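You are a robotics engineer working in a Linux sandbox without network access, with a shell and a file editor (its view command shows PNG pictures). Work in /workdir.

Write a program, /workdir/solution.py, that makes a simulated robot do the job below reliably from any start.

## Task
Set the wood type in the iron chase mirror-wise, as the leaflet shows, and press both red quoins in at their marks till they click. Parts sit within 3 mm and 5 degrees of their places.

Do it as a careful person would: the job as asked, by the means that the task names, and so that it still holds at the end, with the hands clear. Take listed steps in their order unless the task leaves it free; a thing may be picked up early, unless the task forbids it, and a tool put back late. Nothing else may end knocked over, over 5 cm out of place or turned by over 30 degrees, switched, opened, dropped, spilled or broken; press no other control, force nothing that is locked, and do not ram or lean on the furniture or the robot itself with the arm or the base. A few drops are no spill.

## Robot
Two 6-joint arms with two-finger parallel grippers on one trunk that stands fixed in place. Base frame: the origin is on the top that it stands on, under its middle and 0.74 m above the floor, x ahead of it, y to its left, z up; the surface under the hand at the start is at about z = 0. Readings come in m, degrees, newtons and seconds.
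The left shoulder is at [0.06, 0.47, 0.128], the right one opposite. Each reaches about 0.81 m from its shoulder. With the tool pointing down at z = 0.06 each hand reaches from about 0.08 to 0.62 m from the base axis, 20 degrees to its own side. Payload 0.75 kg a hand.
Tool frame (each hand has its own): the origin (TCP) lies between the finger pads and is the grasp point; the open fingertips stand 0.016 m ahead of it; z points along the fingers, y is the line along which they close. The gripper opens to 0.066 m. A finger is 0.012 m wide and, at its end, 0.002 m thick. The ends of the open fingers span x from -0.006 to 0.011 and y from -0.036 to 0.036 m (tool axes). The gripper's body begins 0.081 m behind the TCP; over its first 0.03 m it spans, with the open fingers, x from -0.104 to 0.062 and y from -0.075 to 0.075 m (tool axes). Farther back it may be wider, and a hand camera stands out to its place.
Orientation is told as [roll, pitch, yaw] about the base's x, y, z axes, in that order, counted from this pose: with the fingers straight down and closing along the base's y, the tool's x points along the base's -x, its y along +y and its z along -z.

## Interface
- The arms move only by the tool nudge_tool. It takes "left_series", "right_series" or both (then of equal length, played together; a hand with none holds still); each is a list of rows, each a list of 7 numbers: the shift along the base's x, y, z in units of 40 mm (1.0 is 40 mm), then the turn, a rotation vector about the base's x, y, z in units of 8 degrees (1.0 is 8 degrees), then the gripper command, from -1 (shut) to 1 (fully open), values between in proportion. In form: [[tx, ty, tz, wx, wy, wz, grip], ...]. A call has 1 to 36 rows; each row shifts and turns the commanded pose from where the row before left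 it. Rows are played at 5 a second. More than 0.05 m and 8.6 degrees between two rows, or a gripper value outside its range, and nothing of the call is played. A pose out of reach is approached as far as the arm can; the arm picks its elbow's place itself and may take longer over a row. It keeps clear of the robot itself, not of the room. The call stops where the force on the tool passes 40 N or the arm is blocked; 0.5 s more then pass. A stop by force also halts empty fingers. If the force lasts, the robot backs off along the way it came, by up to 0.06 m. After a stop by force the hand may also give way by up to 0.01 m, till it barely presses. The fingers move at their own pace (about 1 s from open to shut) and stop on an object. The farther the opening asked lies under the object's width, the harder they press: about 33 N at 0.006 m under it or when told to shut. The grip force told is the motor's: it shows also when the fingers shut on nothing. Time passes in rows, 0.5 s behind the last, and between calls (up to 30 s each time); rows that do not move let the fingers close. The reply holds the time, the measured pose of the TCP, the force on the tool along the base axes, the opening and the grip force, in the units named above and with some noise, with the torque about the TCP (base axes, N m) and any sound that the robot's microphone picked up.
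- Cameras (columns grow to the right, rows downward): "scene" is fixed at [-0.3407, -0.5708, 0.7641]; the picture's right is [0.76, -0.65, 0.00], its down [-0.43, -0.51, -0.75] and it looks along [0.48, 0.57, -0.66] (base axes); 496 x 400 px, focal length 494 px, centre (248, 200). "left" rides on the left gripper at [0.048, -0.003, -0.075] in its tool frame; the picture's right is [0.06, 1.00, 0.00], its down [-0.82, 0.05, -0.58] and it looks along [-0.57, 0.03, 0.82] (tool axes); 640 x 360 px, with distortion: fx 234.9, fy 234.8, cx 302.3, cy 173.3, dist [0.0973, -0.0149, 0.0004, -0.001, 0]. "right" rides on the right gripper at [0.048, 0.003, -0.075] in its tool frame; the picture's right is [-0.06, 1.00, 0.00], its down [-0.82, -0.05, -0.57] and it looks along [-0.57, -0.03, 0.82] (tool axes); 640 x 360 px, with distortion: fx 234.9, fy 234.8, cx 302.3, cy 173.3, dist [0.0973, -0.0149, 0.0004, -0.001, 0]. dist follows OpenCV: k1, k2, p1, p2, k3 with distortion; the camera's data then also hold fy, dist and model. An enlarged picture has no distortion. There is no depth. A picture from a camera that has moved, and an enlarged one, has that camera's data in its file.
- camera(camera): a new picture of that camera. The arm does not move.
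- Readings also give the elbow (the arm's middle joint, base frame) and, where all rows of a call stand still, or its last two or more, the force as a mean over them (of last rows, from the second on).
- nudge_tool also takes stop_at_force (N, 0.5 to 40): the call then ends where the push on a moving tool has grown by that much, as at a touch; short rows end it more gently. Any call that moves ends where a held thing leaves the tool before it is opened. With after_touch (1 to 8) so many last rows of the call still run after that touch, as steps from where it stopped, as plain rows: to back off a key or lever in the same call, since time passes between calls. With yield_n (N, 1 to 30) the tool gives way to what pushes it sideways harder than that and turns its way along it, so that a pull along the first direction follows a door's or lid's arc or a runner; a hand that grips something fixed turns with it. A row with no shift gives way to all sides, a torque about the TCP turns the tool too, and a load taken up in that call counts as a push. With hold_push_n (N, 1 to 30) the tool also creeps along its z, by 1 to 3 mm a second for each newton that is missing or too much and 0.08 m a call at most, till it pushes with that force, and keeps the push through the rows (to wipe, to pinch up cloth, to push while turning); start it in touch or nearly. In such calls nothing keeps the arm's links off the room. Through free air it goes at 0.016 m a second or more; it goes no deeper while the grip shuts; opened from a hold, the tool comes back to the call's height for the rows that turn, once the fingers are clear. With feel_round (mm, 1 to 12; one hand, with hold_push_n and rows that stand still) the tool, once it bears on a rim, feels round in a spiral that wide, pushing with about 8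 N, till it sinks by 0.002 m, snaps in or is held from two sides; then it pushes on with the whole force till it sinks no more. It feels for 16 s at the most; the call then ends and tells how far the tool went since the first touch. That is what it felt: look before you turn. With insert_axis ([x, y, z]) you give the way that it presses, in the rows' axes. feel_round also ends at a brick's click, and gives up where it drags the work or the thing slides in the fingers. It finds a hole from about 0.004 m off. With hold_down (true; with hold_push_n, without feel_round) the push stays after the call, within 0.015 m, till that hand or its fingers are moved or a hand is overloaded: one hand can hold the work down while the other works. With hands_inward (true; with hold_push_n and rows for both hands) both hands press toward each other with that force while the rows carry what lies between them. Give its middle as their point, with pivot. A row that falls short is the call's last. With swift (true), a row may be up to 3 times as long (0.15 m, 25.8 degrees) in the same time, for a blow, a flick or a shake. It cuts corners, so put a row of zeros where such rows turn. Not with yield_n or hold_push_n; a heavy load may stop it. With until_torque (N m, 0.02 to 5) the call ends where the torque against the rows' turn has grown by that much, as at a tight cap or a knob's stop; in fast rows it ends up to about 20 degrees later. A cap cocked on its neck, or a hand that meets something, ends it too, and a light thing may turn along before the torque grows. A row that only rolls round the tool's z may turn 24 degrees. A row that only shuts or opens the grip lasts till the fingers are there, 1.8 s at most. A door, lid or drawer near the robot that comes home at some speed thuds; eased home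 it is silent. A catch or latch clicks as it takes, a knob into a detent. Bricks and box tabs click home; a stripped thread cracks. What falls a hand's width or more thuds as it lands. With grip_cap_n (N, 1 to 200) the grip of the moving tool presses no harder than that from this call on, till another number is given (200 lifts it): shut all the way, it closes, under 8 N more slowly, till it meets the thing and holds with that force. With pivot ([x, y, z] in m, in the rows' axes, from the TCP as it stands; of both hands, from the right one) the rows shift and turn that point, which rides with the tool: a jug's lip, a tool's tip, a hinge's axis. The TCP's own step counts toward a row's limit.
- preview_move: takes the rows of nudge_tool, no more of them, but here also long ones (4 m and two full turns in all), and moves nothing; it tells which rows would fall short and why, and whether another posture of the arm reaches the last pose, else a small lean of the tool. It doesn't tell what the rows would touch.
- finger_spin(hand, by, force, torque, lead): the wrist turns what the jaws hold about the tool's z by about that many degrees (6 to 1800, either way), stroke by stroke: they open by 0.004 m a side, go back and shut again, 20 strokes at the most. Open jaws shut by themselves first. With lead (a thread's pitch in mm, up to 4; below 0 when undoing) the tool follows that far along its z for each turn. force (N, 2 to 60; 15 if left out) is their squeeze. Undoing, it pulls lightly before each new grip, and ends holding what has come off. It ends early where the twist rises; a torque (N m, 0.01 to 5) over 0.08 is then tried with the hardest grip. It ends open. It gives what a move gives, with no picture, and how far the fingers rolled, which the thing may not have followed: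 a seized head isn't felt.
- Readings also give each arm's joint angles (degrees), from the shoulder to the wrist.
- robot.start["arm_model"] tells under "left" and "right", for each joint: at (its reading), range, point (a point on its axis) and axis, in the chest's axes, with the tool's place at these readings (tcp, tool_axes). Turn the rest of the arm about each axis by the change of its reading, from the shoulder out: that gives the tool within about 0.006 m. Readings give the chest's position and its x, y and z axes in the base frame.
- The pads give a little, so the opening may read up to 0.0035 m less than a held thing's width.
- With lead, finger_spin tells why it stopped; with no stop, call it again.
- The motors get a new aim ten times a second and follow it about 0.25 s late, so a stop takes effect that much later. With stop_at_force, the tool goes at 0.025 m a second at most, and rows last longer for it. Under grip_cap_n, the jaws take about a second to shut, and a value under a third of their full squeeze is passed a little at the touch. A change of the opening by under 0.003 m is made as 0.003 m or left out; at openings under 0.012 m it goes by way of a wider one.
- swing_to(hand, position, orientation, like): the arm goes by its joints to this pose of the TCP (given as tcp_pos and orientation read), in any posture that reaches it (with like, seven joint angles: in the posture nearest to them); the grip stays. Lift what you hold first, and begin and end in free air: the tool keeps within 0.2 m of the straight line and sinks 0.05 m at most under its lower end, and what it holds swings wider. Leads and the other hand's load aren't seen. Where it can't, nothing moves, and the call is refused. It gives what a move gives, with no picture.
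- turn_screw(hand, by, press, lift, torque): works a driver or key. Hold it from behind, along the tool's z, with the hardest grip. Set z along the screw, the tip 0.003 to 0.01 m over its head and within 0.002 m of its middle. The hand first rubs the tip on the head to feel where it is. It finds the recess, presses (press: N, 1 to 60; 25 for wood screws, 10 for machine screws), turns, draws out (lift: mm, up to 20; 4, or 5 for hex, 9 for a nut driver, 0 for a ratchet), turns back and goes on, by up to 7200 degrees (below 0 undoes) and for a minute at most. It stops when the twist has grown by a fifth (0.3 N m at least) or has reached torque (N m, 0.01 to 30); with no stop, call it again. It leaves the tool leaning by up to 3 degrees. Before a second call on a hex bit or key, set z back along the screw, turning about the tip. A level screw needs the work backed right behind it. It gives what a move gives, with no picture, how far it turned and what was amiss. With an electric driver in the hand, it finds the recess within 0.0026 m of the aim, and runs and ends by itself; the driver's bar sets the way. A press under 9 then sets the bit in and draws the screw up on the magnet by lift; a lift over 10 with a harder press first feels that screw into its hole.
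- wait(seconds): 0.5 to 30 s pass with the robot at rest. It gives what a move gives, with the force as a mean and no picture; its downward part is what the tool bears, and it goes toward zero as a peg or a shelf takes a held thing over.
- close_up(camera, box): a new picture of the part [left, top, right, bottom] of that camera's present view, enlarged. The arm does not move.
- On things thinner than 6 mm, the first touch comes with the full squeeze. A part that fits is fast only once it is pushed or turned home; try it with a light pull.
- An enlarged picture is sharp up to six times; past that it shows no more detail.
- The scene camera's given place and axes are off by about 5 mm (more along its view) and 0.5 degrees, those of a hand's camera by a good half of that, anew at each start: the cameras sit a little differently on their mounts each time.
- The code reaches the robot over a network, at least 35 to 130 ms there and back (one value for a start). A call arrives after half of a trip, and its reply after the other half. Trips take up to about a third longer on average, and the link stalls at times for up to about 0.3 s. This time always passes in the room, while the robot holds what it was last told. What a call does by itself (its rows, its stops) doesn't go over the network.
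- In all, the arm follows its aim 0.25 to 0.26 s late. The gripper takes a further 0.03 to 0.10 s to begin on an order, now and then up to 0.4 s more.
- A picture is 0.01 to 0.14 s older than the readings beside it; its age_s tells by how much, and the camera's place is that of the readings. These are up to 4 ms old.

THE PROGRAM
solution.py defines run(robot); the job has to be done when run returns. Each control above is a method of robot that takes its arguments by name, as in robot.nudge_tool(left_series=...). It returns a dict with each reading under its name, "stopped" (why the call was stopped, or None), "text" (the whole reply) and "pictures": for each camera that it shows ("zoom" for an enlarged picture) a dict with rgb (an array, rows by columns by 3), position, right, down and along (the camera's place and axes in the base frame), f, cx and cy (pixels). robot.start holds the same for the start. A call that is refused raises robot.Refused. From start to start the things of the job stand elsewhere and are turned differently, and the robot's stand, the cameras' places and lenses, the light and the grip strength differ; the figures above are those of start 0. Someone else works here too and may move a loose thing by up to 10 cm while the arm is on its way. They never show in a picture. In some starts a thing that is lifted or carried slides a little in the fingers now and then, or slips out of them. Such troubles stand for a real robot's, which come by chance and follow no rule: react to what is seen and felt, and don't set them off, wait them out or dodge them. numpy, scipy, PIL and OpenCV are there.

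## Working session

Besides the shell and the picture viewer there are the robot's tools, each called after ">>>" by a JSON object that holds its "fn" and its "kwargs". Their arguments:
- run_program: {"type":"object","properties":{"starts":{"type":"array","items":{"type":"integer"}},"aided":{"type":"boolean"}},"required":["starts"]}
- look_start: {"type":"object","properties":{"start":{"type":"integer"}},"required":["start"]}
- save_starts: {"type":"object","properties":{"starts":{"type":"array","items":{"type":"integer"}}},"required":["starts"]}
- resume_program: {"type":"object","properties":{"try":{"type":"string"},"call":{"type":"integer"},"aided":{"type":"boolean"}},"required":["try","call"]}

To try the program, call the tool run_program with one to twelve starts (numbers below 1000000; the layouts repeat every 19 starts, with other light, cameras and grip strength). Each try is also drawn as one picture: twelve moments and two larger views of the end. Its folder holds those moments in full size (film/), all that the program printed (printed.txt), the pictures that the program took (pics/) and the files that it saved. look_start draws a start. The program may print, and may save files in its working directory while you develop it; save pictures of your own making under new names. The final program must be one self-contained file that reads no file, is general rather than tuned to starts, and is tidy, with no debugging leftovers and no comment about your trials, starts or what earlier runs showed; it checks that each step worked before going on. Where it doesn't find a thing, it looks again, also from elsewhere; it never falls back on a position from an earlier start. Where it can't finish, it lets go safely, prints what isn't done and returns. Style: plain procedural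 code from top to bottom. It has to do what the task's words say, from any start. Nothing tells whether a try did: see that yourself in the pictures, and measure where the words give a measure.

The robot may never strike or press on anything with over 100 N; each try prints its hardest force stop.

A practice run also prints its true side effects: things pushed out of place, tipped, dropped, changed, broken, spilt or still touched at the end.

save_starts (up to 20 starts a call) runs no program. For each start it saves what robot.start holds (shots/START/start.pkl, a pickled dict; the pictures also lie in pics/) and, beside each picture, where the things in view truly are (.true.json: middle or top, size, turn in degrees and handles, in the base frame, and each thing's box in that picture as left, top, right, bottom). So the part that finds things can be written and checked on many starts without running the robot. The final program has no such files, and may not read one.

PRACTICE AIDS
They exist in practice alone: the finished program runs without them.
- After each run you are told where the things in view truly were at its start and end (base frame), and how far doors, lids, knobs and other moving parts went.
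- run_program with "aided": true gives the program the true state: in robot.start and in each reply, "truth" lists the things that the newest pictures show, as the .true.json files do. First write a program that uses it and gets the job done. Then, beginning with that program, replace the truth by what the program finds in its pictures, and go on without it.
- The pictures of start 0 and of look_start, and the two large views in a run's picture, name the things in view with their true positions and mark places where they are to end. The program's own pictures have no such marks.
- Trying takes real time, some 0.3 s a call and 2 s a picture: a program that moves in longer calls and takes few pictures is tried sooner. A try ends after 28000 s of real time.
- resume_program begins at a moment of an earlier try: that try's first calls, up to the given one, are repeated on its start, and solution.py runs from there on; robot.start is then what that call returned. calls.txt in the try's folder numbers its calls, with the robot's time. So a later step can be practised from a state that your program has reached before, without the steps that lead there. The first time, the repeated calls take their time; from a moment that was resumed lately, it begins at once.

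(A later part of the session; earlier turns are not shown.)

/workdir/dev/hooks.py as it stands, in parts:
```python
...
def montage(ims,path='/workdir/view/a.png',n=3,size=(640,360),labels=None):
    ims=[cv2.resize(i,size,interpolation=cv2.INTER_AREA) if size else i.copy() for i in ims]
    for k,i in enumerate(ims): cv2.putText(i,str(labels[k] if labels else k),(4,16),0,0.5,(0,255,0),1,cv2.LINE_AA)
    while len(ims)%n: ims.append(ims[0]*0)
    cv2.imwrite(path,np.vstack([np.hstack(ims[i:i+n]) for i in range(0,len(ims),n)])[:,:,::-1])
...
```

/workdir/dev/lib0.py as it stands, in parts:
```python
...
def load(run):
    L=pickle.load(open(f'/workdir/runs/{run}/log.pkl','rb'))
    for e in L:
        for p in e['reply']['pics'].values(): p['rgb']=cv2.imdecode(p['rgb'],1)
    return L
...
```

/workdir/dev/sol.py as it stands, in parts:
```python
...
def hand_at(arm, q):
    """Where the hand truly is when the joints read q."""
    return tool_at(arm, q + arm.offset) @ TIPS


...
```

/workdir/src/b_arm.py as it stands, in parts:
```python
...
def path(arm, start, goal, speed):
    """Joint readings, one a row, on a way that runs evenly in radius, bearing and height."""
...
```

```bash
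cd /workdir; cat src/c_see.py src/d_chase.py; cat dev/hooks.py dev/t2.py
```

```text
# ---------------------------------------------------------------- pictures

# One finger of the shut hand: a pointed prism, and the bow behind it.
FINGER = ([(4.97, 0, 0), (4.97, 1.94, 0), (-4.97, 0, 0), (-4.97, 1.94, 0),
           (16.8, 6, 60), (16.8, 28.9, 60), (-31.9, 7.6, 75), (-31.9, 35.7, 75)],
          [(16, 5.5, 54), (16, 24, 54), (26, 7, 61), (26, 24, 61), (27, 8, 74), (27, 24, 74),
           (18, 8, 84), (18, 30, 84), (-30, 8, 80), (-30, 30, 80)])
FINGER_EDGES = np.array([[(4.97, 1.84, 0), (13.1, 20.46, 41.35)], [(-4.97, -0.1, 0), (-28.77, 6.6, 66.35)],
                         [(4.97, -0.1, 0), (-4.97, -0.1, 0)]])


def told_camera(picture):
    T = shift(*np.array(picture['position']) * 1000)
    T[:3, :3] = Rotation.from_matrix(np.array([picture[k] for k in ('right', 'down', 'along')]).T).as_matrix()
    return T


def project(view, points):
    """Pixels of points that are given in the camera's frame."""
    depth = np.maximum(points[..., 2], 1.0)
    x, y = points[..., 0] / depth, points[..., 1] / depth
    k1, k2, p1, p2 = view.dist[:4]
    r = np.minimum(x * x + y * y, 4.0)
    swell = 1 + k1 * r + k2 * r * r
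    x, y = x * swell + 2 * p1 * x * y + p2 * (r + 2 * x * x), y * swell + p1 * (r + 2 * y * y) + 2 * p2 * x * y
    return np.stack([x, y], -1) * view.focal + view.centre


def finger_mask(view, arm):
    mask = np.zeros(view.rgb.shape[:2], np.uint8)
    margin = int(1.6 * view.focal[0] / 100) + 1
    for side in (1, -1):
        for hull in FINGER:
            corners = (np.array(hull) + Y * arm.width / 2) * (1, side, 1)
            lines = corners[:, None] + np.linspace(0, 1, 12)[:, None, None, None] * (corners - corners[:, None])
            pixels = project(view, apply(inv(arm.mount), lines.reshape(-1, 3)))
            cv2.fillConvexPoly(mask, cv2.convexHull(pixels.clip(-5000, 5000).astype(np.int32)), 1)
    return cv2.dilate(mask, cv2.getStructuringElement(cv2.MORPH_ELLIPSE, (2 * margin + 1,) * 2)) > 0


def look(arm, around=None):
    """A picture from the hand's camera, enlarged round these points if any are given."""
    if around is None:
        picture = arm.robot.camera(camera=arm.name)['pictures'][arm.name]
    else:
        pixels = project(arm.lens, apply(inv(arm.hand @ arm.mount), around))
        size = np.array(arm.lens.rgb.shape[1::-1])
        half = size / 2 * np.clip((np.ptp(pixels, axis=0) / size).max(), 1 / 6, 1)
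        middle = np.clip((pixels.min(0) + pixels.max(0)) / 2, half, size - half)
        box = [float(v) for v in (*middle - half, *middle + half)]
        picture = arm.robot.close_up(camera=arm.name, box=box)['pictures']['zoom']
    view = Record(rgb=picture['rgb'], dist=picture.get('dist', (0, 0, 0, 0)),
                  focal=np.array([picture['f'], picture.get('fy', picture['f'])]),
                  centre=np.array([picture['cx'], picture['cy']]) - 0.5, arm=arm)
    view.q = joints_for(arm, told_camera(picture) @ inv(arm.told_mount) @ inv(TIPS))
    view.hand = hand_at(arm, view.q)
    view.camera = view.hand @ arm.mount
    view.smooth = cv2.GaussianBlur(view.rgb.astype(np.float32), (0, 0), 0.7)
    view.covered = finger_mask(view, arm)
    if around is None:
        arm.lens = view
    return view


# ---------------------------------------------------------------- edge models
# A model has solids (convex, as planes) that hide things, and marks: points on its edges,
# each with the edge's direction and the normals of the two faces that meet there.

def rect(x0, x1, y0, y1):
    return [(x0, y0), (x1, y0), (x1, y1), (x0, y1)]


def moved(T, solid):
    normals = solid[:, :3] @ T[:3, :3].T
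    return np.c_[normals, solid[:, 3] + normals @ T[:3, 3]]


def prism(outline, low, high, T=np.eye(4)):
    """A solid from an anticlockwise outline, with its upper, lower and upright edges."""
    outline = np.array(outline, float)
    side = np.roll(outline, -1, 0) - outline
    normals = np.c_[side[:, 1], -side[:, 0], 0 * side[:, 0]] / np.linalg.norm(side, axis=1)[:, None]
    foot, top = (np.c_[outline, np.full(len(outline), z)] for z in (low, high))
    up = np.tile(Z, (len(outline), 1))
    solid = np.r_[np.c_[normals, (normals * foot).sum(1)], [(0, 0, 1, high), (0, 0, -1, -low)]]
    edges = np.array([np.stack([top, np.roll(top, -1, 0), normals, up], 1),
                      np.stack([foot, np.roll(foot, -1, 0), normals, -up], 1),
                      np.stack([foot, top, normals, np.roll(normals, 1, 0)], 1)]) @ T[:3, :3].T
    edges[:, :, :2] += T[:3, 3]
    return moved(T, solid), edges


def marks_on(edges, step):
    marks = []
    for start, end, one, other in edges:
        length = np.linalg.norm(end - start)
        count = max(1, round(length / step))
        marks += [(start + (k + 0.5) / count * (end - start), (end - start) / length, one, other)
                  for k in range(count)]
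    return np.array(marks)


def hidden(points, eye, solids):
    result = np.zeros(len(points), bool)
    for solid in solids:
        here = points @ solid[:, :3].T - solid[:, 3] + 0.1
        there = solid[:, :3] @ eye - solid[:, 3] + 0.1
        crossing = here / np.where(here == there, 1, here - there)
        enters = np.where((here > 0) & (there <= 0), crossing, 0).max(1)
        leaves = np.where((here <= 0) & (there > 0), crossing, 1).min(1)
        result |= (enters < leaves) & ~((here > 0) & (there > 0)).any(1)
    return result


def in_sight(view, points):
    """Which points (base frame) fall into the picture, clear of the fingers."""
    local = apply(inv(view.camera), points)
    pixels = project(view, local)
    inside = ((local[..., 2] > 20) & (np.hypot(local[..., 0], local[..., 1]) < 1.6 * local[..., 2])
              & (pixels > 3).all(-1) & (pixels < np.array(view.rgb.shape[1::-1]) - 4).all(-1))
    u, v = pixels[inside].astype(int).T
    inside[inside] = ~view.covered[v, u]
    return inside


def visible_marks(view, model, T, others=()):
    eye = apply(inv(T), view.camera[:3, 3])
    marks = model.marks[in_sight(view, apply(T, model.marks[:, 0]))]
    toward = (eye - marks[:, 0]) / np.linalg.norm(eye - marks[:, 0], axis=1)[:, None]
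    marks = marks[np.maximum((toward * marks[:, 2]).sum(1), (toward * marks[:, 3]).sum(1)) > 0.05]
    marks = marks[~hidden(marks[:, 0], eye, model.solids)]
    return marks[~hidden(apply(T, marks[:, 0]), view.camera[:3, 3], others)]


def across(view, T, marks):
    """The marks' pixels and the directions across their edges in the picture."""
    local = inv(view.camera) @ T
    pixels = project(view, apply(local, marks[:, 0]))
    along = project(view, apply(local, marks[:, 0] + 0.1 * marks[:, 1])) - pixels
    return pixels, along[:, ::-1] * (1, -1) / (np.linalg.norm(along, axis=1)[:, None] + 1e-9)


def nearby_edges(view, pixels, normals, reach):
    """The four strongest edges across each pixel: how far off they lie, and how sure they are."""
    steps = np.arange(-reach - 1.5, reach + 1.6, 0.5)
    profile = 0
    for aside in (-2, -1, 0, 1, 2):
        at = ((pixels + aside * normals[:, ::-1] * (-1, 1))[:, None] + steps[:, None] * normals[:, None])
        profile += cv2.remap(view.smooth, at.astype(np.float32), None, cv2.INTER_LINEAR,
                             borderMode=cv2.BORDER_REPLICATE) / 5
    slope = np.linalg.norm(profile[:, 2:] - profile[:, :-2], axis=2) / 3 ** 0.5
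    before, here, after = slope[:, :-2], slope[:, 1:-1], slope[:, 2:]
    place = steps[2:-2] + 0.25 * (after - before) / np.maximum(2 * here - after - before, 1e-6)
    power = np.where((here > before) & (here >= after), here / (1 + 0.02 * profile[:, 2:-2].mean(2)), 0)
    best = np.argsort(-power, 1)[:, :4]
    return np.take_along_axis(place, best, 1), np.clip((np.take_along_axis(power, best, 1) - 1) / 3, 0, 1)


def fit(view, model, guess, spread, reaches=(8, 4, 2), others=(), start=None):
    """Lays the model's edges on the picture's, from a guess that may be off by the spread.

    Gives the pose, the share of the visible marks that found an edge, and the number of those.
    """
    z = np.zeros(spread.shape[1]) if start is None else start
    for reach in reaches:
        T = guess @ twist(spread @ z)
        marks = visible_marks(view, model, T, others)
        if len(marks) < 6:
            return Record(pose=T, share=0.0, hits=0.0, strain=0.0, marks=marks)
        pixels, normals = across(view, T, marks)
        places, power = nearby_edges(view, pixels, normals, reach)

        def drift(pose):
            return ((project(view, apply(inv(view.camera) @ pose, marks[:, 0])) - pixels) * normals).sum(1)

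        J = np.stack([drift(T @ twist(0.01 * column)) * 100 for column in spread.T], 1)
        for sigma in np.geomspace(0.6 * reach, max(0.5, 0.15 * reach), 6):
            gaps = places - drift(guess @ twist(spread @ z))[:, None]
            likely = power * np.exp(-0.5 * (gaps / sigma) ** 2)
            weights = likely / (likely.sum(1, keepdims=True) + 0.2) / (4 * sigma ** 2)
            z = z + np.linalg.solve(J.T @ (J * weights.sum(1)[:, None]) + np.eye(len(z)),
                                    J.T @ (weights * gaps).sum(1) - z)
    hit = likely.max(1)
    return Record(pose=guess @ twist(spread @ z), share=hit.mean(), hits=hit.sum(), strain=z @ z,
                  marks=marks, hit=hit)


def edge_maps(image, blur):
    """For eight directions: how near each pixel is to an edge that runs across that direction."""
    image = np.log(cv2.GaussianBlur(image.astype(np.float32), (0, 0), 1.0) + 25)
    slopes = np.array([cv2.Sobel(image, -1, 1, 0), cv2.Sobel(image, -1, 0, 1)]) / 8
    gx, gy = np.take_along_axis(slopes, (slopes ** 2).sum(0).argmax(2)[None, ..., None], 3)[..., 0]
    power, angle = np.clip((np.hypot(gx, gy) - 0.02) / 0.06, 0, 1), np.arctan2(gy, gx)
    disc = cv2.getStructuringElement(cv2.MORPH_ELLIPSE, (2 * int(blur / 2) + 1,) * 2)
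    return np.array([cv2.GaussianBlur(cv2.dilate(power * np.cos(angle - k * np.pi / 8) ** 16, disc), (0, 0), 0.6 * blur)
                     for k in range(8)])


def direction_index(normals):
    return np.round(np.arctan2(normals[..., 1], normals[..., 0]) / np.pi * 8).astype(int) % 8


def search(view, model, guess, spread, blur=6, others=()):
    """Like fit, for a rough guess: tries thousands of poses and fits the most promising ones."""
    marks = visible_marks(view, model, guess, others)
    marks = marks[::max(1, len(marks) // 150)]
    if len(marks) < 6:
        return fit(view, model, guess, spread, others=others)
    maps = np.where(view.covered, 0.15, edge_maps(view.rgb, blur))
    maps = np.pad(maps, ((0, 0), (1, 1), (1, 1)), constant_values=0.15)
    draws = np.random.default_rng(0).normal(size=(4000, spread.shape[1])) * 1.1
    steps = draws @ spread.T
    points = np.einsum('kij,nj->kni', Rotation.from_rotvec(steps[:, 3:]).as_matrix(), marks[:, 0]) + steps[:, None, :3]
    pixels = project(view, apply(inv(view.camera) @ guess, points)) + 1.5
    u, v = pixels.clip(0, np.array(maps.shape[:0:-1]) - 1).astype(int).transpose(2, 0, 1)
    scores = maps[direction_index(across(view, guess, marks)[1]), v, u].mean(1)
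    fits = [fit(view, model, guess, spread, (2 * blur, 8, 4, 2), others, draws[k]) for k in np.argsort(-scores)[:6]]
    return max(fits, key=lambda found: found.hits - 0.3 * len(found.marks) - found.strain)


def from_above(view, box, height, step):
    """The picture laid flat on the level plane at this height, and where it shows that plane."""
    x, y = np.meshgrid(np.arange(box[0], box[1], step), np.arange(box[2], box[3], step))
    points = np.stack([x, y, np.full(x.shape, height)], -1)
    pixels = project(view, apply(inv(view.camera), points)).astype(np.float32)
    return cv2.remap(view.smooth, pixels, None, cv2.INTER_LINEAR), in_sight(view, points)


# ---------------------------------------------------------------- the chase

FLOOR = 10.0                    # its floor above the table
DEPTH, BREADTH, WALL = 61.2, 86.45, 10.0        # half its inside, and the height of its walls
LUG_END, LUG_HEIGHT, MARK = -52.5, 6.7, 45.1


def chase_model():
    solids = [prism(outline, -1, WALL)[0] for outline in (
        rect(DEPTH, 77.5, -102.65, 102.65), rect(-77.5, -DEPTH - 1.6, -102.65, 102.65),
        rect(-77.5, 77.5, BREADTH, 102.65), rect(-77.5, 77.5, -102.65, -BREADTH))]
    inner = prism(rect(-DEPTH, DEPTH, -BREADTH, BREADTH), 0, WALL)[1]
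    inner[:, :, 2] *= -1
    inner[0, 3, :2, 0] -= 1.6
    outer = prism(rect(-77.5, 77.5, -102.65, 102.65), 0, WALL)[1]
    for edges in (inner, outer):
        edges[1, :, 3] = edges[1, :, 2]
    plate, rim = prism(rect(-82.5, 82.5, -120, 120), -FLOOR, 0)
    solids.append(plate)
    edges = [*inner[:2], *outer[:2], *rim[:2]]
    for y in (-71.3, -18.8, 18.8, 71.3):
        lug, corners = prism(rect(-DEPTH, LUG_END, y - 3.8, y + 3.8), 0, LUG_HEIGHT)
        solids.append(lug)
        edges.append(corners[1, :3])
    for y in (-45.35, 45.35):
        edges.append(prism([(-74.1, y + 5.33), (-74.1, y - 5.33), (-64.5, y)], WALL - 1, WALL + 0.1)[1][0])
    return Record(solids=solids, marks=marks_on(np.concatenate(edges), 3))


CHASE = chase_model()


def upright(x, y, z, yaw):
    return shift(x, y, z) @ turn(Z * yaw)


def station(arm, bearing, radius, height, roll=0):
    """A hand pose in the arm's own terms: degrees toward the middle, distance, height, degrees of roll."""
    angle = -arm.side * bearing * DEG
    return upright(arm.shoulder[0] + radius * np.cos(angle), arm.shoulder[1] + radius * np.sin(angle),
                   height, angle + np.pi + arm.side * roll * DEG)


def calibrate_camera(arm):
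    """Finds how the camera sits on the hand, from the outline of the fingers."""
    for bearing in (5, -15, 25):
        move(arm, station(arm, bearing, 280, 150))
        view = look(arm)
        view.covered[:] = False
        edges = [((start + Y * arm.width / 2) * (1, side, 1), (end + Y * arm.width / 2) * (1, side, 1), Z, X)
                 for side in (1, -1) for start, end in FINGER_EDGES]
        fingers = Record(solids=[], marks=marks_on(edges, 0.7))
        found = search(view, fingers, view.hand, carried(arm.mount, sigmas(2.5, 2.5, 3, 0.6, 0.6, 0.6)))
        if found.share > 0.8:
            arm.mount = inv(found.pose) @ view.camera
            return
    raise Trouble('the %s camera does not show its fingers' % arm.name)


def spot_chase(view):
    """The likeliest pose of the chase in a wide view: a dark frame on a lighter table."""
    box, step = (120, 480, -330, 330), 4
    image, seen = from_above(view, box, FLOOR + WALL, step)
    if seen.sum() < 2000:
        return 0, None
    dark = np.clip(1.4 - 2 * image.mean(2) / np.percentile(image[seen], 65), -0.5, 0.7) * seen
    x, y = np.meshgrid(*[np.arange(-42, 43) * step] * 2)
    best = (0, None)
    for yaw in np.arange(-28, 29, 4) * DEG:
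        along, aside = x * np.cos(yaw) + y * np.sin(yaw), y * np.cos(yaw) - x * np.sin(yaw)
        outside = np.maximum(abs(along) - DEPTH, abs(aside) - BREADTH)
        frame = (abs(outside - 8) < 8) * 1.0 - (abs(outside - 44) < 8) * 0.7
        scores = cv2.filter2D(dark, -1, frame, borderType=cv2.BORDER_CONSTANT)
        row, column = np.unravel_index(scores.argmax(), scores.shape)
        if scores.max() > best[0]:
            best = scores.max(), upright(box[0] + column * step, box[2] + row * step, FLOOR, yaw)
    return best


def sight_chase(job, view, guess, doubt):
    """Fits the chase in a view whose own pose may be off by doubt (mm), and learns from that."""
    spread = carried(inv(guess) @ view.hand, sigmas(1, 1, 1, 0.25, 0.25, 0.25) * doubt)
    found = search(view, CHASE, guess, spread)
    if found.share < 0.6 or len(found.marks) < 250:
        return False
    if not job.sightings:
        job.chase = upright(*found.pose[:2, 3], FLOOR, heading(found.pose))
    job.sightings.append((view.arm, view.q, inv(view.hand) @ found.pose))
    solve_offsets(job)
    return True


def find_chase(job, views):
    spots = sorted(((*spot_chase(view), view) for view in views), key=lambda spot: -spot[0])
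    return any(score > 0 and sight_chase(job, view, guess, 9) for score, guess, view in spots[:6])


def solve_offsets(job):
    """The errors of the joint readings and the chase's pose that best explain all sightings of it."""
    def misses(x):
        chase = upright(x[0], x[1], FLOOR, x[2] * DEG)
        result = []
        for arm, q, seen in job.sightings:
            offset = x[3:9] if arm.side > 0 else x[9:]
            hand = tool_at(arm, q + offset * DEG) @ TIPS
            result.append(untwist(inv(hand) @ chase @ inv(seen)) / np.diag(sigmas(0.6, 0.6, 0.6, 0.2, 0.2, 0.2)))
        return np.array(result)

    x = np.r_[job.chase[:2, 3], heading(job.chase) / DEG, job.arms[0].offset / DEG, job.arms[1].offset / DEG]
    prior = np.diag(np.r_[0, 0, 0, np.full(12, 1 / 1.5 ** 2)])
    for trust in (1e4, 1e2, 12, 12):
        miss = misses(x)
        J = np.stack([(misses(x + 0.01 * unit) - miss).ravel() * 100 for unit in np.eye(len(x))], 1)
        weights = np.repeat(1 / (1 + (miss ** 2).sum(1) / trust), 6)
        x -= np.linalg.solve(J.T @ (J * weights[:, None]) + prior, J.T @ (weights * miss.ravel()) + prior @ x)
    job.chase = upright(x[0], x[1], FLOOR, x[2] * DEG)
    for arm, offset in zip(job.arms, (x[3:9], x[9:])):
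        arm.offset = offset * DEG
        arm.hand = hand_at(arm, arm.q)


def calibrate_arm(job, arm):
    """Looks at the chase from several sides to learn how the joint readings err."""
    line = job.chase[:3, 3] - arm.shoulder
    distance, bearing = np.hypot(*line[:2]), -arm.side * np.arctan2(line[1], line[0]) / DEG
    count = 0
    for short, aside, height, roll in ((60, 0, 170, 0), (170, 8, 160, -25), (90, -8, 130, 45), (30, 3, 120, 110),
                                       (20, 0, 110, -100), (0, 0, 90, -25), (110, 0, 120, 10), (40, 5, 140, -50)):
        hand = station(arm, bearing + aside, min(distance - short, 530), height, roll)
        line = hand[:3, 3] - job.chase[:3, 3]
        lean = np.cross(Z, line / np.linalg.norm(line)) * 0.6
        hand[:3, :3] = turn(lean)[:3, :3] @ hand[:3, :3]
        if within_reach(arm, hand):
            move(arm, hand)
            count += sight_chase(job, look(arm), job.chase, 3 if count else 11)
    move(arm, station(arm, 5, 280, 150))
    print(arm.name, count, np.round(arm.offset / DEG, 1), np.round(untwist(job.chase)[[0, 1, 5]] / (1, 1, DEG), 1))
    if count < 3:
        raise Trouble('the %s camera does not make out the chase' % arm.name)


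def survey(arm):
    views = []
    for radius, bearings in ((180, (-30, 5, 40, 75, 110)), (340, (88, 68, 48, 28, 8, -12)), (450, (42, 58, 74))):
        for bearing in bearings:
            move(arm, station(arm, bearing, radius, 150, 0 if bearing < 80 or radius < 300 else -25))
            views.append(look(arm))
    move(arm, station(arm, 5, 280, 150))
    return views


import pickle, numpy as np, cv2, time
np.set_printoptions(precision=2,suppress=True,linewidth=200)
def pack(r):
    d=dict(r)
    d['pictures']={c:{a:(cv2.imencode('.png',b)[1] if a=='rgb' else b) for a,b in p.items()} for c,p in r.get('pictures',{}).items()}
    return d
def unpack(r):
    d=dict(r)
    d['pictures']={c:{a:(cv2.imdecode(b,1) if a=='rgb' else b) for a,b in p.items()} for c,p in r.get('pictures',{}).items()}
    return d
class Recorder:
    def __init__(s,robot):
        s.robot=robot;s.start=robot.start;s.Refused=robot.Refused;s.f=open('log.pkl','wb');s.n=0;s.last=robot.start
        pickle.dump(('start',{},pack(robot.start)),s.f)
    def __getattr__(s,name):
        if name.startswith('__'): raise AttributeError(name)
        def call(**k):
            r=getattr(s.robot,name)(**k);s.n+=1;s.last=r;pickle.dump((name,k,pack(r)),s.f);s.f.flush();return r
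        return call
def read(run): return read_path(f'/workdir/runs/{run}/log.pkl')
def read_path(p):
    out=[]
    with open(p,'rb') as f:
        while True:
            try: out.append(pickle.load(f))
            except Exception: return out
class End(BaseException): pass
class Replay:
    class Refused(Exception): pass
    def __init__(s,run,strict=False):
        s.L=read(run);s.n=0;s.start=s.last=unpack(s.L[0][2]);s.strict=strict
    def __getattr__(s,name):
        if name.startswith('__'): raise AttributeError(name)
        def call(**k):
            s.n+=1
            if s.n>=len(s.L): raise End('log over')
            if s.L[s.n][0]!=name: raise End(f'diverged at {s.n}: {name} / {s.L[s.n][0]}')
            s.last=unpack(s.L[s.n][2]);return s.last
        return call
def montage(ims,path='/workdir/view/a.png',n=3,size=(640,360),labels=None):
    ims=[cv2.resize(i,size,interpolation=cv2.INTER_AREA) if size else i.copy() for i in ims]
    for k,i in enumerate(ims): cv2.putText(i,str(labels[k] if labels else k),(4,16),0,0.5,(0,255,0),1,cv2.LINE_AA)
    while len(ims)%n: ims.append(ims[0]*0)
    cv2.imwrite(path,np.vstack([np.hstack(ims[i:i+n]) for i in range(0,len(ims),n)])[:,:,::-1])
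def draw(S,view,found,im=None,k=1,mask=True):
    if im is None:
        im=((view.rgb/255.)**0.7*255).astype(np.uint8)
        if mask:
            cs,_=cv2.findContours(view.covered.astype(np.uint8),cv2.RETR_LIST,cv2.CHAIN_APPROX_NONE);cv2.drawContours(im,cs,-1,(0,120,255),1)
        im=cv2.resize(im,None,fx=k,fy=k,interpolation=cv2.INTER_CUBIC)
    if found is None or not len(found.marks): return im
    uv=S.project(view,S.apply(S.inv(view.camera)@found.pose,found.marks[:,0]))
    for i,p in enumerate(uv):
        c=(0,255,255) if not hasattr(found,'hit') else (0,255,0) if found.hit[i]>0.4 else (255,0,0)
        cv2.circle(im,tuple(np.round(((p+.5)*k-.5)*8).astype(int).tolist()),7,c,-1,cv2.LINE_AA,3)
    return im
import sys; sys.path.insert(0,'/workdir/dev')
import hooks
def main(robot):
    job = Record(arms=[new_arm(robot,'left',1), new_arm(robot,'right',-1)], sightings=[])
    for arm in job.arms: calibrate_camera(arm)
    job.views=[v for arm in job.arms for v in survey(arm)]
    print(find_chase(job,job.views))
    for arm in job.arms: calibrate_arm(job, arm)
    T={}
    for _,_,r in hooks.read(robot.run):
        for t in r.get('truth',[]): T[t['name'],round(t['centre'][0],2),round(t['centre'][1],2)]=t
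    job.truth=list(T.values());job.shots=[]
    print(len(T),sorted(set(k[0] for k in T if 'block' not in k[0])))
    for arm in job.arms:
        for t in job.truth:
            c=np.array(t['centre'])*1000
            if not any(w in t['name'] for w in('letter','ampers','spacer','reglet','quoin')) or c[1]*arm.side<0 or np.hypot(*c[:2])<150: continue
            top=t['foot_top_z'][1]*1000;yaw=t['yaw']*DEG+(np.pi/2 if 'quoin' in t['name'] else 0);h=None
            for k in (1,3,2,0):
                g=upright(c[0],c[1],top+35,yaw+k*np.pi/2)
                if c[0]>430 and abs(c[1])<200 and g[0,0]<-0.3: continue
                if not within_reach(arm,g): continue
                if h is None: move(arm,shift(z=30)@g)
                move(arm,g);r=max(t['size'])*500+6
                if k%2==0:h=g
                job.shots.append((t,'table',look(arm,c+np.array([[a,b,0] for a,b in((r,0),(-r,0),(0,r),(0,-r))]))))
            if h is not None and abs(c[0]-job.chase[0,3])>0:
                if not np.allclose(h,g): move(arm,h)
                g=shift(z=12-top-35)@h;move(arm,g,40);set_jaws(arm,0);w=arm.width;move(arm,shift(z=25)@g,40)
                job.shots.append((t,'held',look(arm,apply(arm.hand,[[a,b,10] for a,b in((26,0),(-22,0),(0,26),(0,-26))]))))
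                print(t['name'][-14:],round(w,1),round(arm.width,1),end='; ')
                move(arm,g,40);set_jaws(arm,66)
            if arm.hand[2,3]<85: move(arm,shift(z=90-arm.hand[2,3])@arm.hand)
        move(arm, station(arm, 5, 280, 150))
    return job
def run(robot):
    import os
    robot=hooks.Recorder(robot);robot.run='../../'+os.getcwd().lstrip('/')
    hooks.read=lambda run,read=hooks.read:hooks.read_path('log.pkl')
    job=main(robot)
    import pickle
    pickle.dump((job.chase,[(t,k,{a:(b.name if a=='arm' else b) for a,b in vars(v).items() if a!='smooth'}) for t,k,v in job.shots],
       [{a:(b.name if a=='arm' else b) for a,b in vars(v).items() if a!='smooth'} for v in job.views],[(a.offset,a.mount) for a in job.arms],job.truth),open('shots.pkl','wb'))
```

View /workdir/start0/pics/000_scene.png

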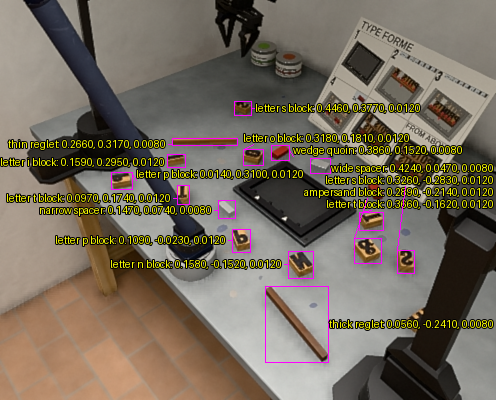

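```bash
cd /workdir; python3 -c "
import pickle,sys
sys.path.insert(0,'dev')
import hooks,numpy as np
ch,shots,views,cal,truth=pickle.load(open('runs/014_start0/shots.pkl','rb'))
print(len(shots),len(views))
for t in truth: print(t)
print(shots[0][2].keys(), shots[0][2]['rgb'].shape)
" | cut -c1-330 | head -50
```

```text
75 28
{'name': 'letter p block', 'centre': [0.109, -0.023, 0.012], 'size': [0.028, 0.042, 0.023], 'yaw': 157.0, 'tilt': 0, 'foot_top_z': [0.0, 0.023]}
{'name': 'letter o block', 'centre': [0.318, 0.181, 0.012], 'size': [0.031, 0.042, 0.023], 'yaw': 28.0, 'tilt': 0, 'foot_top_z': [0.0, 0.023]}
{'name': 'letter t block', 'centre': [0.366, -0.162, 0.012], 'size': [0.025, 0.042, 0.023], 'yaw': 69.0, 'tilt': 0, 'foot_top_z': [0.0, 0.023]}
{'name': 'letter s block', 'centre': [0.446, 0.377, 0.012], 'size': [0.026, 0.042, 0.023], 'yaw': -167.0, 'tilt': 0, 'foot_top_z': [0.0, 0.023]}
{'name': 'wide spacer', 'centre': [0.424, 0.047, 0.008], 'size': [0.026, 0.042, 0.016], 'yaw': -162.0, 'tilt': 0, 'foot_top_z': [0.0, 0.016]}
{'name': 'ampersand block', 'centre': [0.289, -0.214, 0.012], 'size': [0.036, 0.042, 0.023], 'yaw': 163.0, 'tilt': 0, 'foot_top_z': [0.0, 0.023]}
{'name': 'thin reglet', 'centre': [0.266, 0.317, 0.008], 'size': [0.172, 0.008, 0.016], 'yaw': 141.0, 'tilt': 0, 'foot_top_z': [0.0, 0.016]}
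{'name': 'letter p block', 'centre': [0.014, 0.31, 0.012], 'size': [0.028, 0.042, 0.023], 'yaw': 65.0, 'tilt': 0, 'foot_top_z': [0.0, 0.023]}
{'name': 'letter r block', 'centre': [0.504, -0.312, 0.012], 'size': [0.03, 0.042, 0.023], 'yaw': 177.0, 'tilt': 0, 'foot_top_z': [0.0, 0.023]}
{'name': 'letter i block', 'centre': [0.159, 0.295, 0.012], 'size': [0.014, 0.042, 0.023], 'yaw': -111.0, 'tilt': 0, 'foot_top_z': [0.0, 0.023]}
{'name': 'letter n block', 'centre': [0.158, -0.152, 0.012], 'size': [0.032, 0.042, 0.023], 'yaw': -13.0, 'tilt': 0, 'foot_top_z': [0.0, 0.023]}
{'name': 'letter t block', 'centre': [0.097, 0.174, 0.012], 'size': [0.025, 0.042, 0.023], 'yaw': 144.0, 'tilt': 0, 'foot_top_z': [0.0, 0.023]}
{'name': 'letter s block', 'centre': [0.326, -0.283, 0.012], 'size': [0.026, 0.042, 0.023], 'yaw': 133.0, 'tilt': 0, 'foot_top_z': [0.0, 0.023]}
{'name': 'narrow spacer', 'centre': [0.147, 0.074, 0.008], 'size': [0.016, 0.042, 0.016], 'yaw': 179.0, 'tilt': 0, 'foot_top_z': [0.0, 0.016]}
{'name': 'thick reglet', 'centre': [0.056, -0.241, 0.008], 'size': [0.172, 0.013, 0.016], 'yaw': -98.0, 'tilt': 0, 'foot_top_z': [0.0, 0.016]}
{'name': 'wedge quoin', 'centre': [0.386, 0.152, 0.008], 'size': [0.044, 0.016, 0.022], 'yaw': -175.0, 'tilt': 90, 'foot_top_z': [0.0, 0.016]}
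{'name': 'wedge quoin', 'centre': [0.454, -0.104, 0.008], 'size': [0.044, 0.016, 0.022], 'yaw': 59.0, 'tilt': 90, 'foot_top_z': [0.0, 0.016]}
dict_keys(['rgb', 'dist', 'focal', 'centre', 'arm', 'q', 'hand', 'camera', 'covered']) (358, 640, 3)
```

```bash
cd /workdir; cat > dev/d14.py <<'E'
import pickle,sys
sys.path.insert(0,'/workdir/dev')
import hooks,numpy as np,cv2
import sol as S
from sol import *
ch,shots,views,cal,truth=pickle.load(open('/workdir/runs/014_start0/shots.pkl','rb'))
def mk(d):
    v=Record(**d); v.smooth=cv2.GaussianBlur(v.rgb.astype(np.float32),(0,0),0.7); return v
shots=[(t,k,mk(d)) for t,k,d in shots]
arms={n:Record(name=n,side=s,shoulder=np.array([60,470*s,128.]),offset=c[0],mount=c[1]) for n,s,c in zip(('left','right'),(1,-1),cal)}
views=[mk(d) for d in views]
for v in views:
    v.arm=arms[v.arm]; v.hand=hand_at(v.arm,v.q); v.camera=v.hand@v.arm.mount
for _,_,v in shots: v.arm=arms[v.arm]
E
cd dev; python3 -c "
from d14 import *
for i,(t,k,v) in enumerate(shots): print(i,t['name'][:12],k,v.arm.name[0],int(v.focal[0]),end=' | ')
hooks.montage([v.rgb for t,k,v in shots[:20]],n=4,size=(448,252),labels=[f'{i} {t[\"name\"]} {k}' for i,(t,k,v) in enumerate(shots[:20])])
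"
```

```text
0 letter o blo table l 1045 | 1 letter o blo table l 1027 | 2 letter o blo table l 1038 | 3 letter o blo table l 1037 | 4 letter o blo held l 735 | 5 letter s blo table l 922 | 6 letter s blo table l 921 | 7 letter s blo table l 923 | 8 letter s blo table l 921 | 9 letter s blo held l 735 | 10 wide spacer table l 911 | 11 wide spacer table l 923 | 12 wide spacer table l 940 | 13 wide spacer table l 938 | 14 wide spacer held l 735 | 15 thin reglet table l 269 | 16 thin reglet table l 272 | 17 thin reglet table l 272 | 18 thin reglet held l 735 | 19 letter p blo table l 950 | 20 letter p blo table l 946 | 21 letter p blo table l 951 | 22 letter p blo held l 735 | 23 letter i blo table l 921 | 24 letter i blo table l 927 | 25 letter i blo table l 934 | 26 letter i blo table l 924 | 27 letter i blo held l 735 | 28 letter t blo table l 1056 | 29 letter t blo table l 1042 | 30 letter t blo table l 1044 | 31 letter t blo table l 1058 | 32 letter t blo held l 735 | 33 narrow space table l 876 | 34 narrow space table l 865 | 35 narrow space table l 875 | 36 narrow space table l 870 | 37 narrow space held l 735 | 38 wedge quoin table l 850 | 39 wedge quoin table l 852 | 40 wedge quoin table l 841 | 41 wedge quoin table l 847 | 42 wedge quoin held l 735 | 43 letter t blo table r 991 | 44 letter t blo table r 1000 | 45 letter t blo table r 992 | 46 letter t blo table r 989 | 47 letter t blo held r 766 | 48 ampersand bl table r 962 | 49 ampersand bl table r 970 | 50 ampersand bl table r 981 | 51 ampersand bl table r 962 | 52 ampersand bl held r 766 | 53 letter r blo table r 922 | 54 letter r blo table r 912 | 55 letter r blo table r 910 | 56 letter r blo table r 906 | 57 letter r blo held r 766 | 58 letter n blo table r 954 | 59 letter n blo table r 943 | 60 letter n blo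 table r 952 | 61 letter n blo held r 766 | 62 letter s blo table r 1177 | 63 letter s blo table r 1179 | 64 letter s blo table r 1174 | 65 letter s blo table r 1163 | 66 letter s blo held r 766 | 67 thick reglet table r 245 | 68 thick reglet table r 245 | 69 thick reglet table r 245 | 70 thick reglet table r 245 | 71 thick reglet held r 766 | 72 wedge quoin table r 1051 | 73 wedge quoin table r 1057 | 74 wedge quoin held r 766 | 
```

View /workdir/view/a.png

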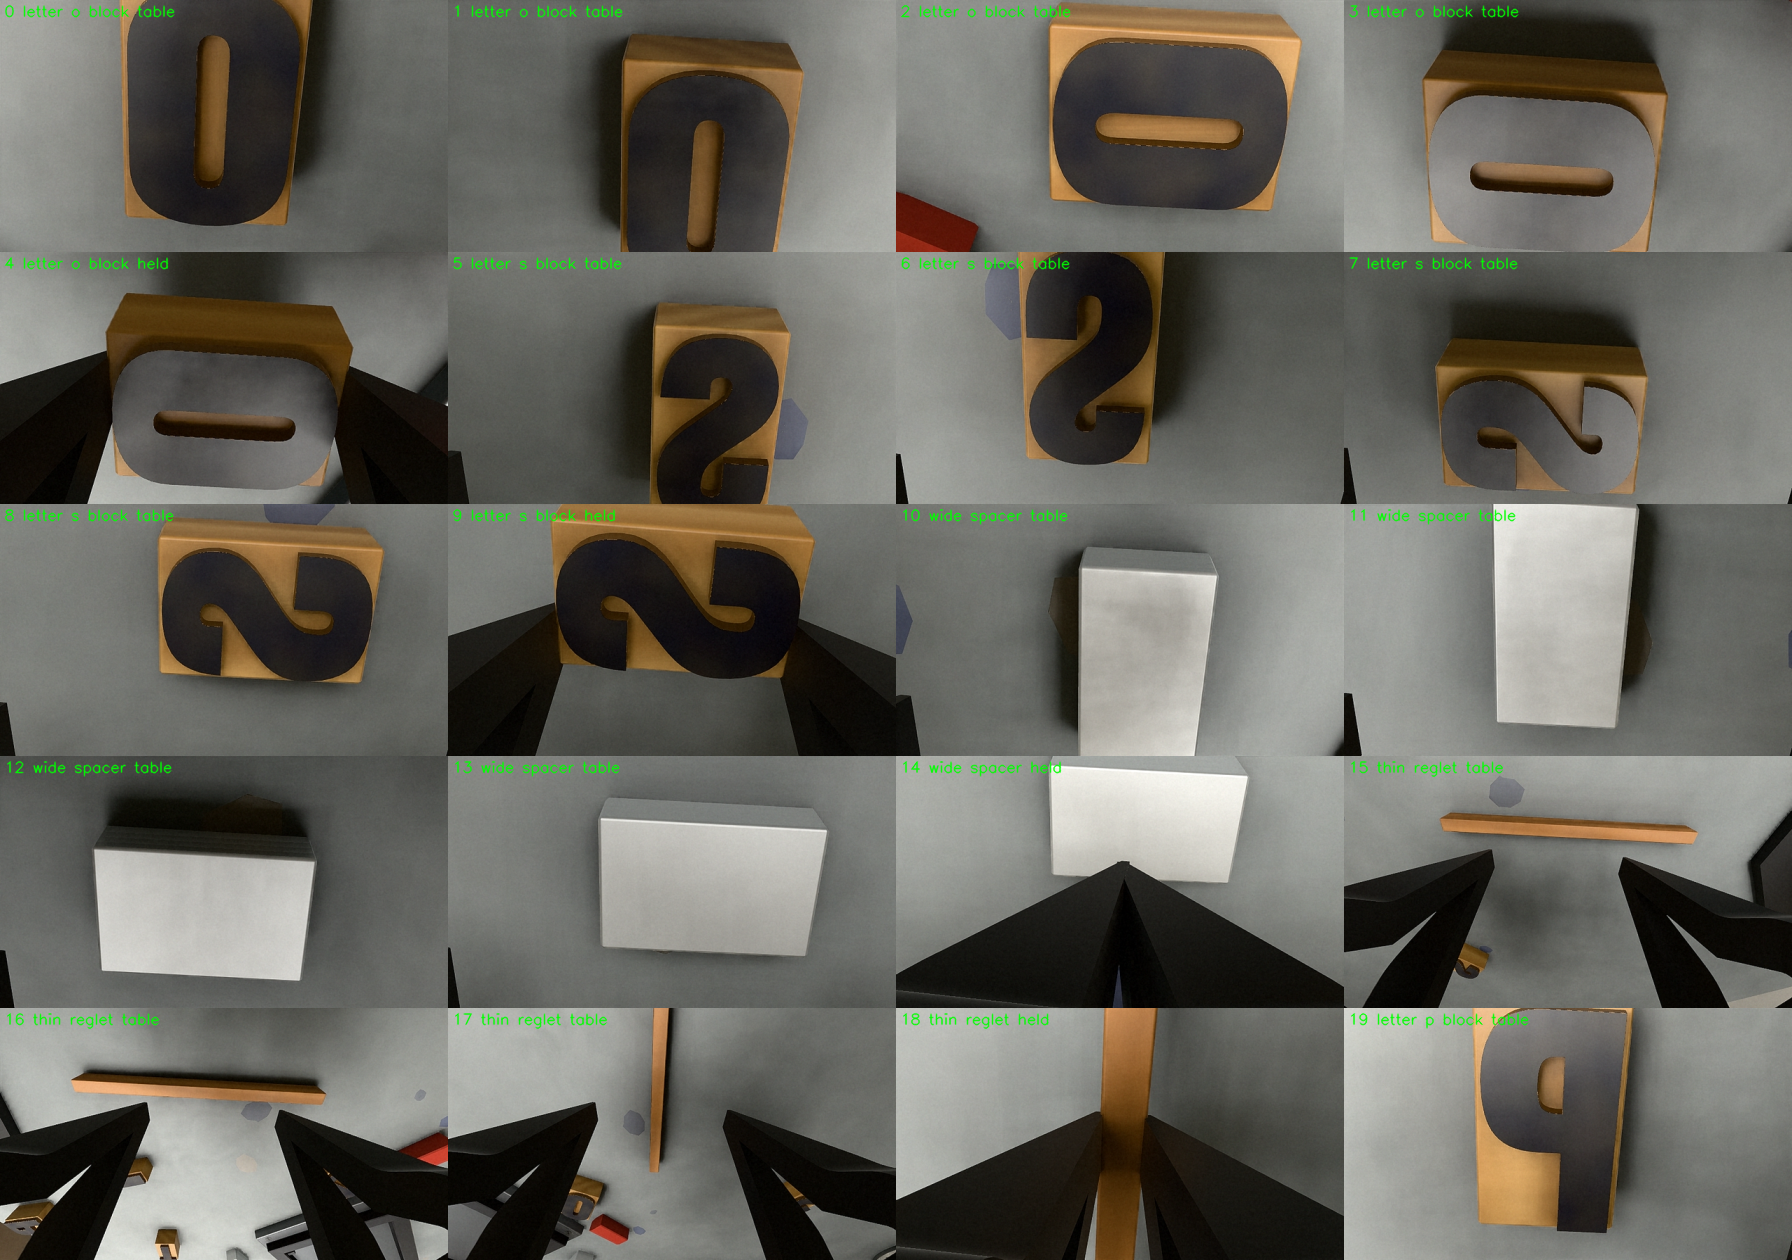

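```bash
cd /workdir/dev; python3 -c "
from d14 import *
I=[20,21,22,28,30,31,32,37,38,39,40,41,42,72,73,74,48,50,51,52,53,55,56,58,60,61,67,71]
hooks.montage([((shots[i][2].rgb/255.)**0.8*255).astype(np.uint8) for i in I],n=4,size=(448,252),labels=[f'{i} {shots[i][0][\"name\"]} {shots[i][1]}' for i in I])
"
```

```text
(no output)
```

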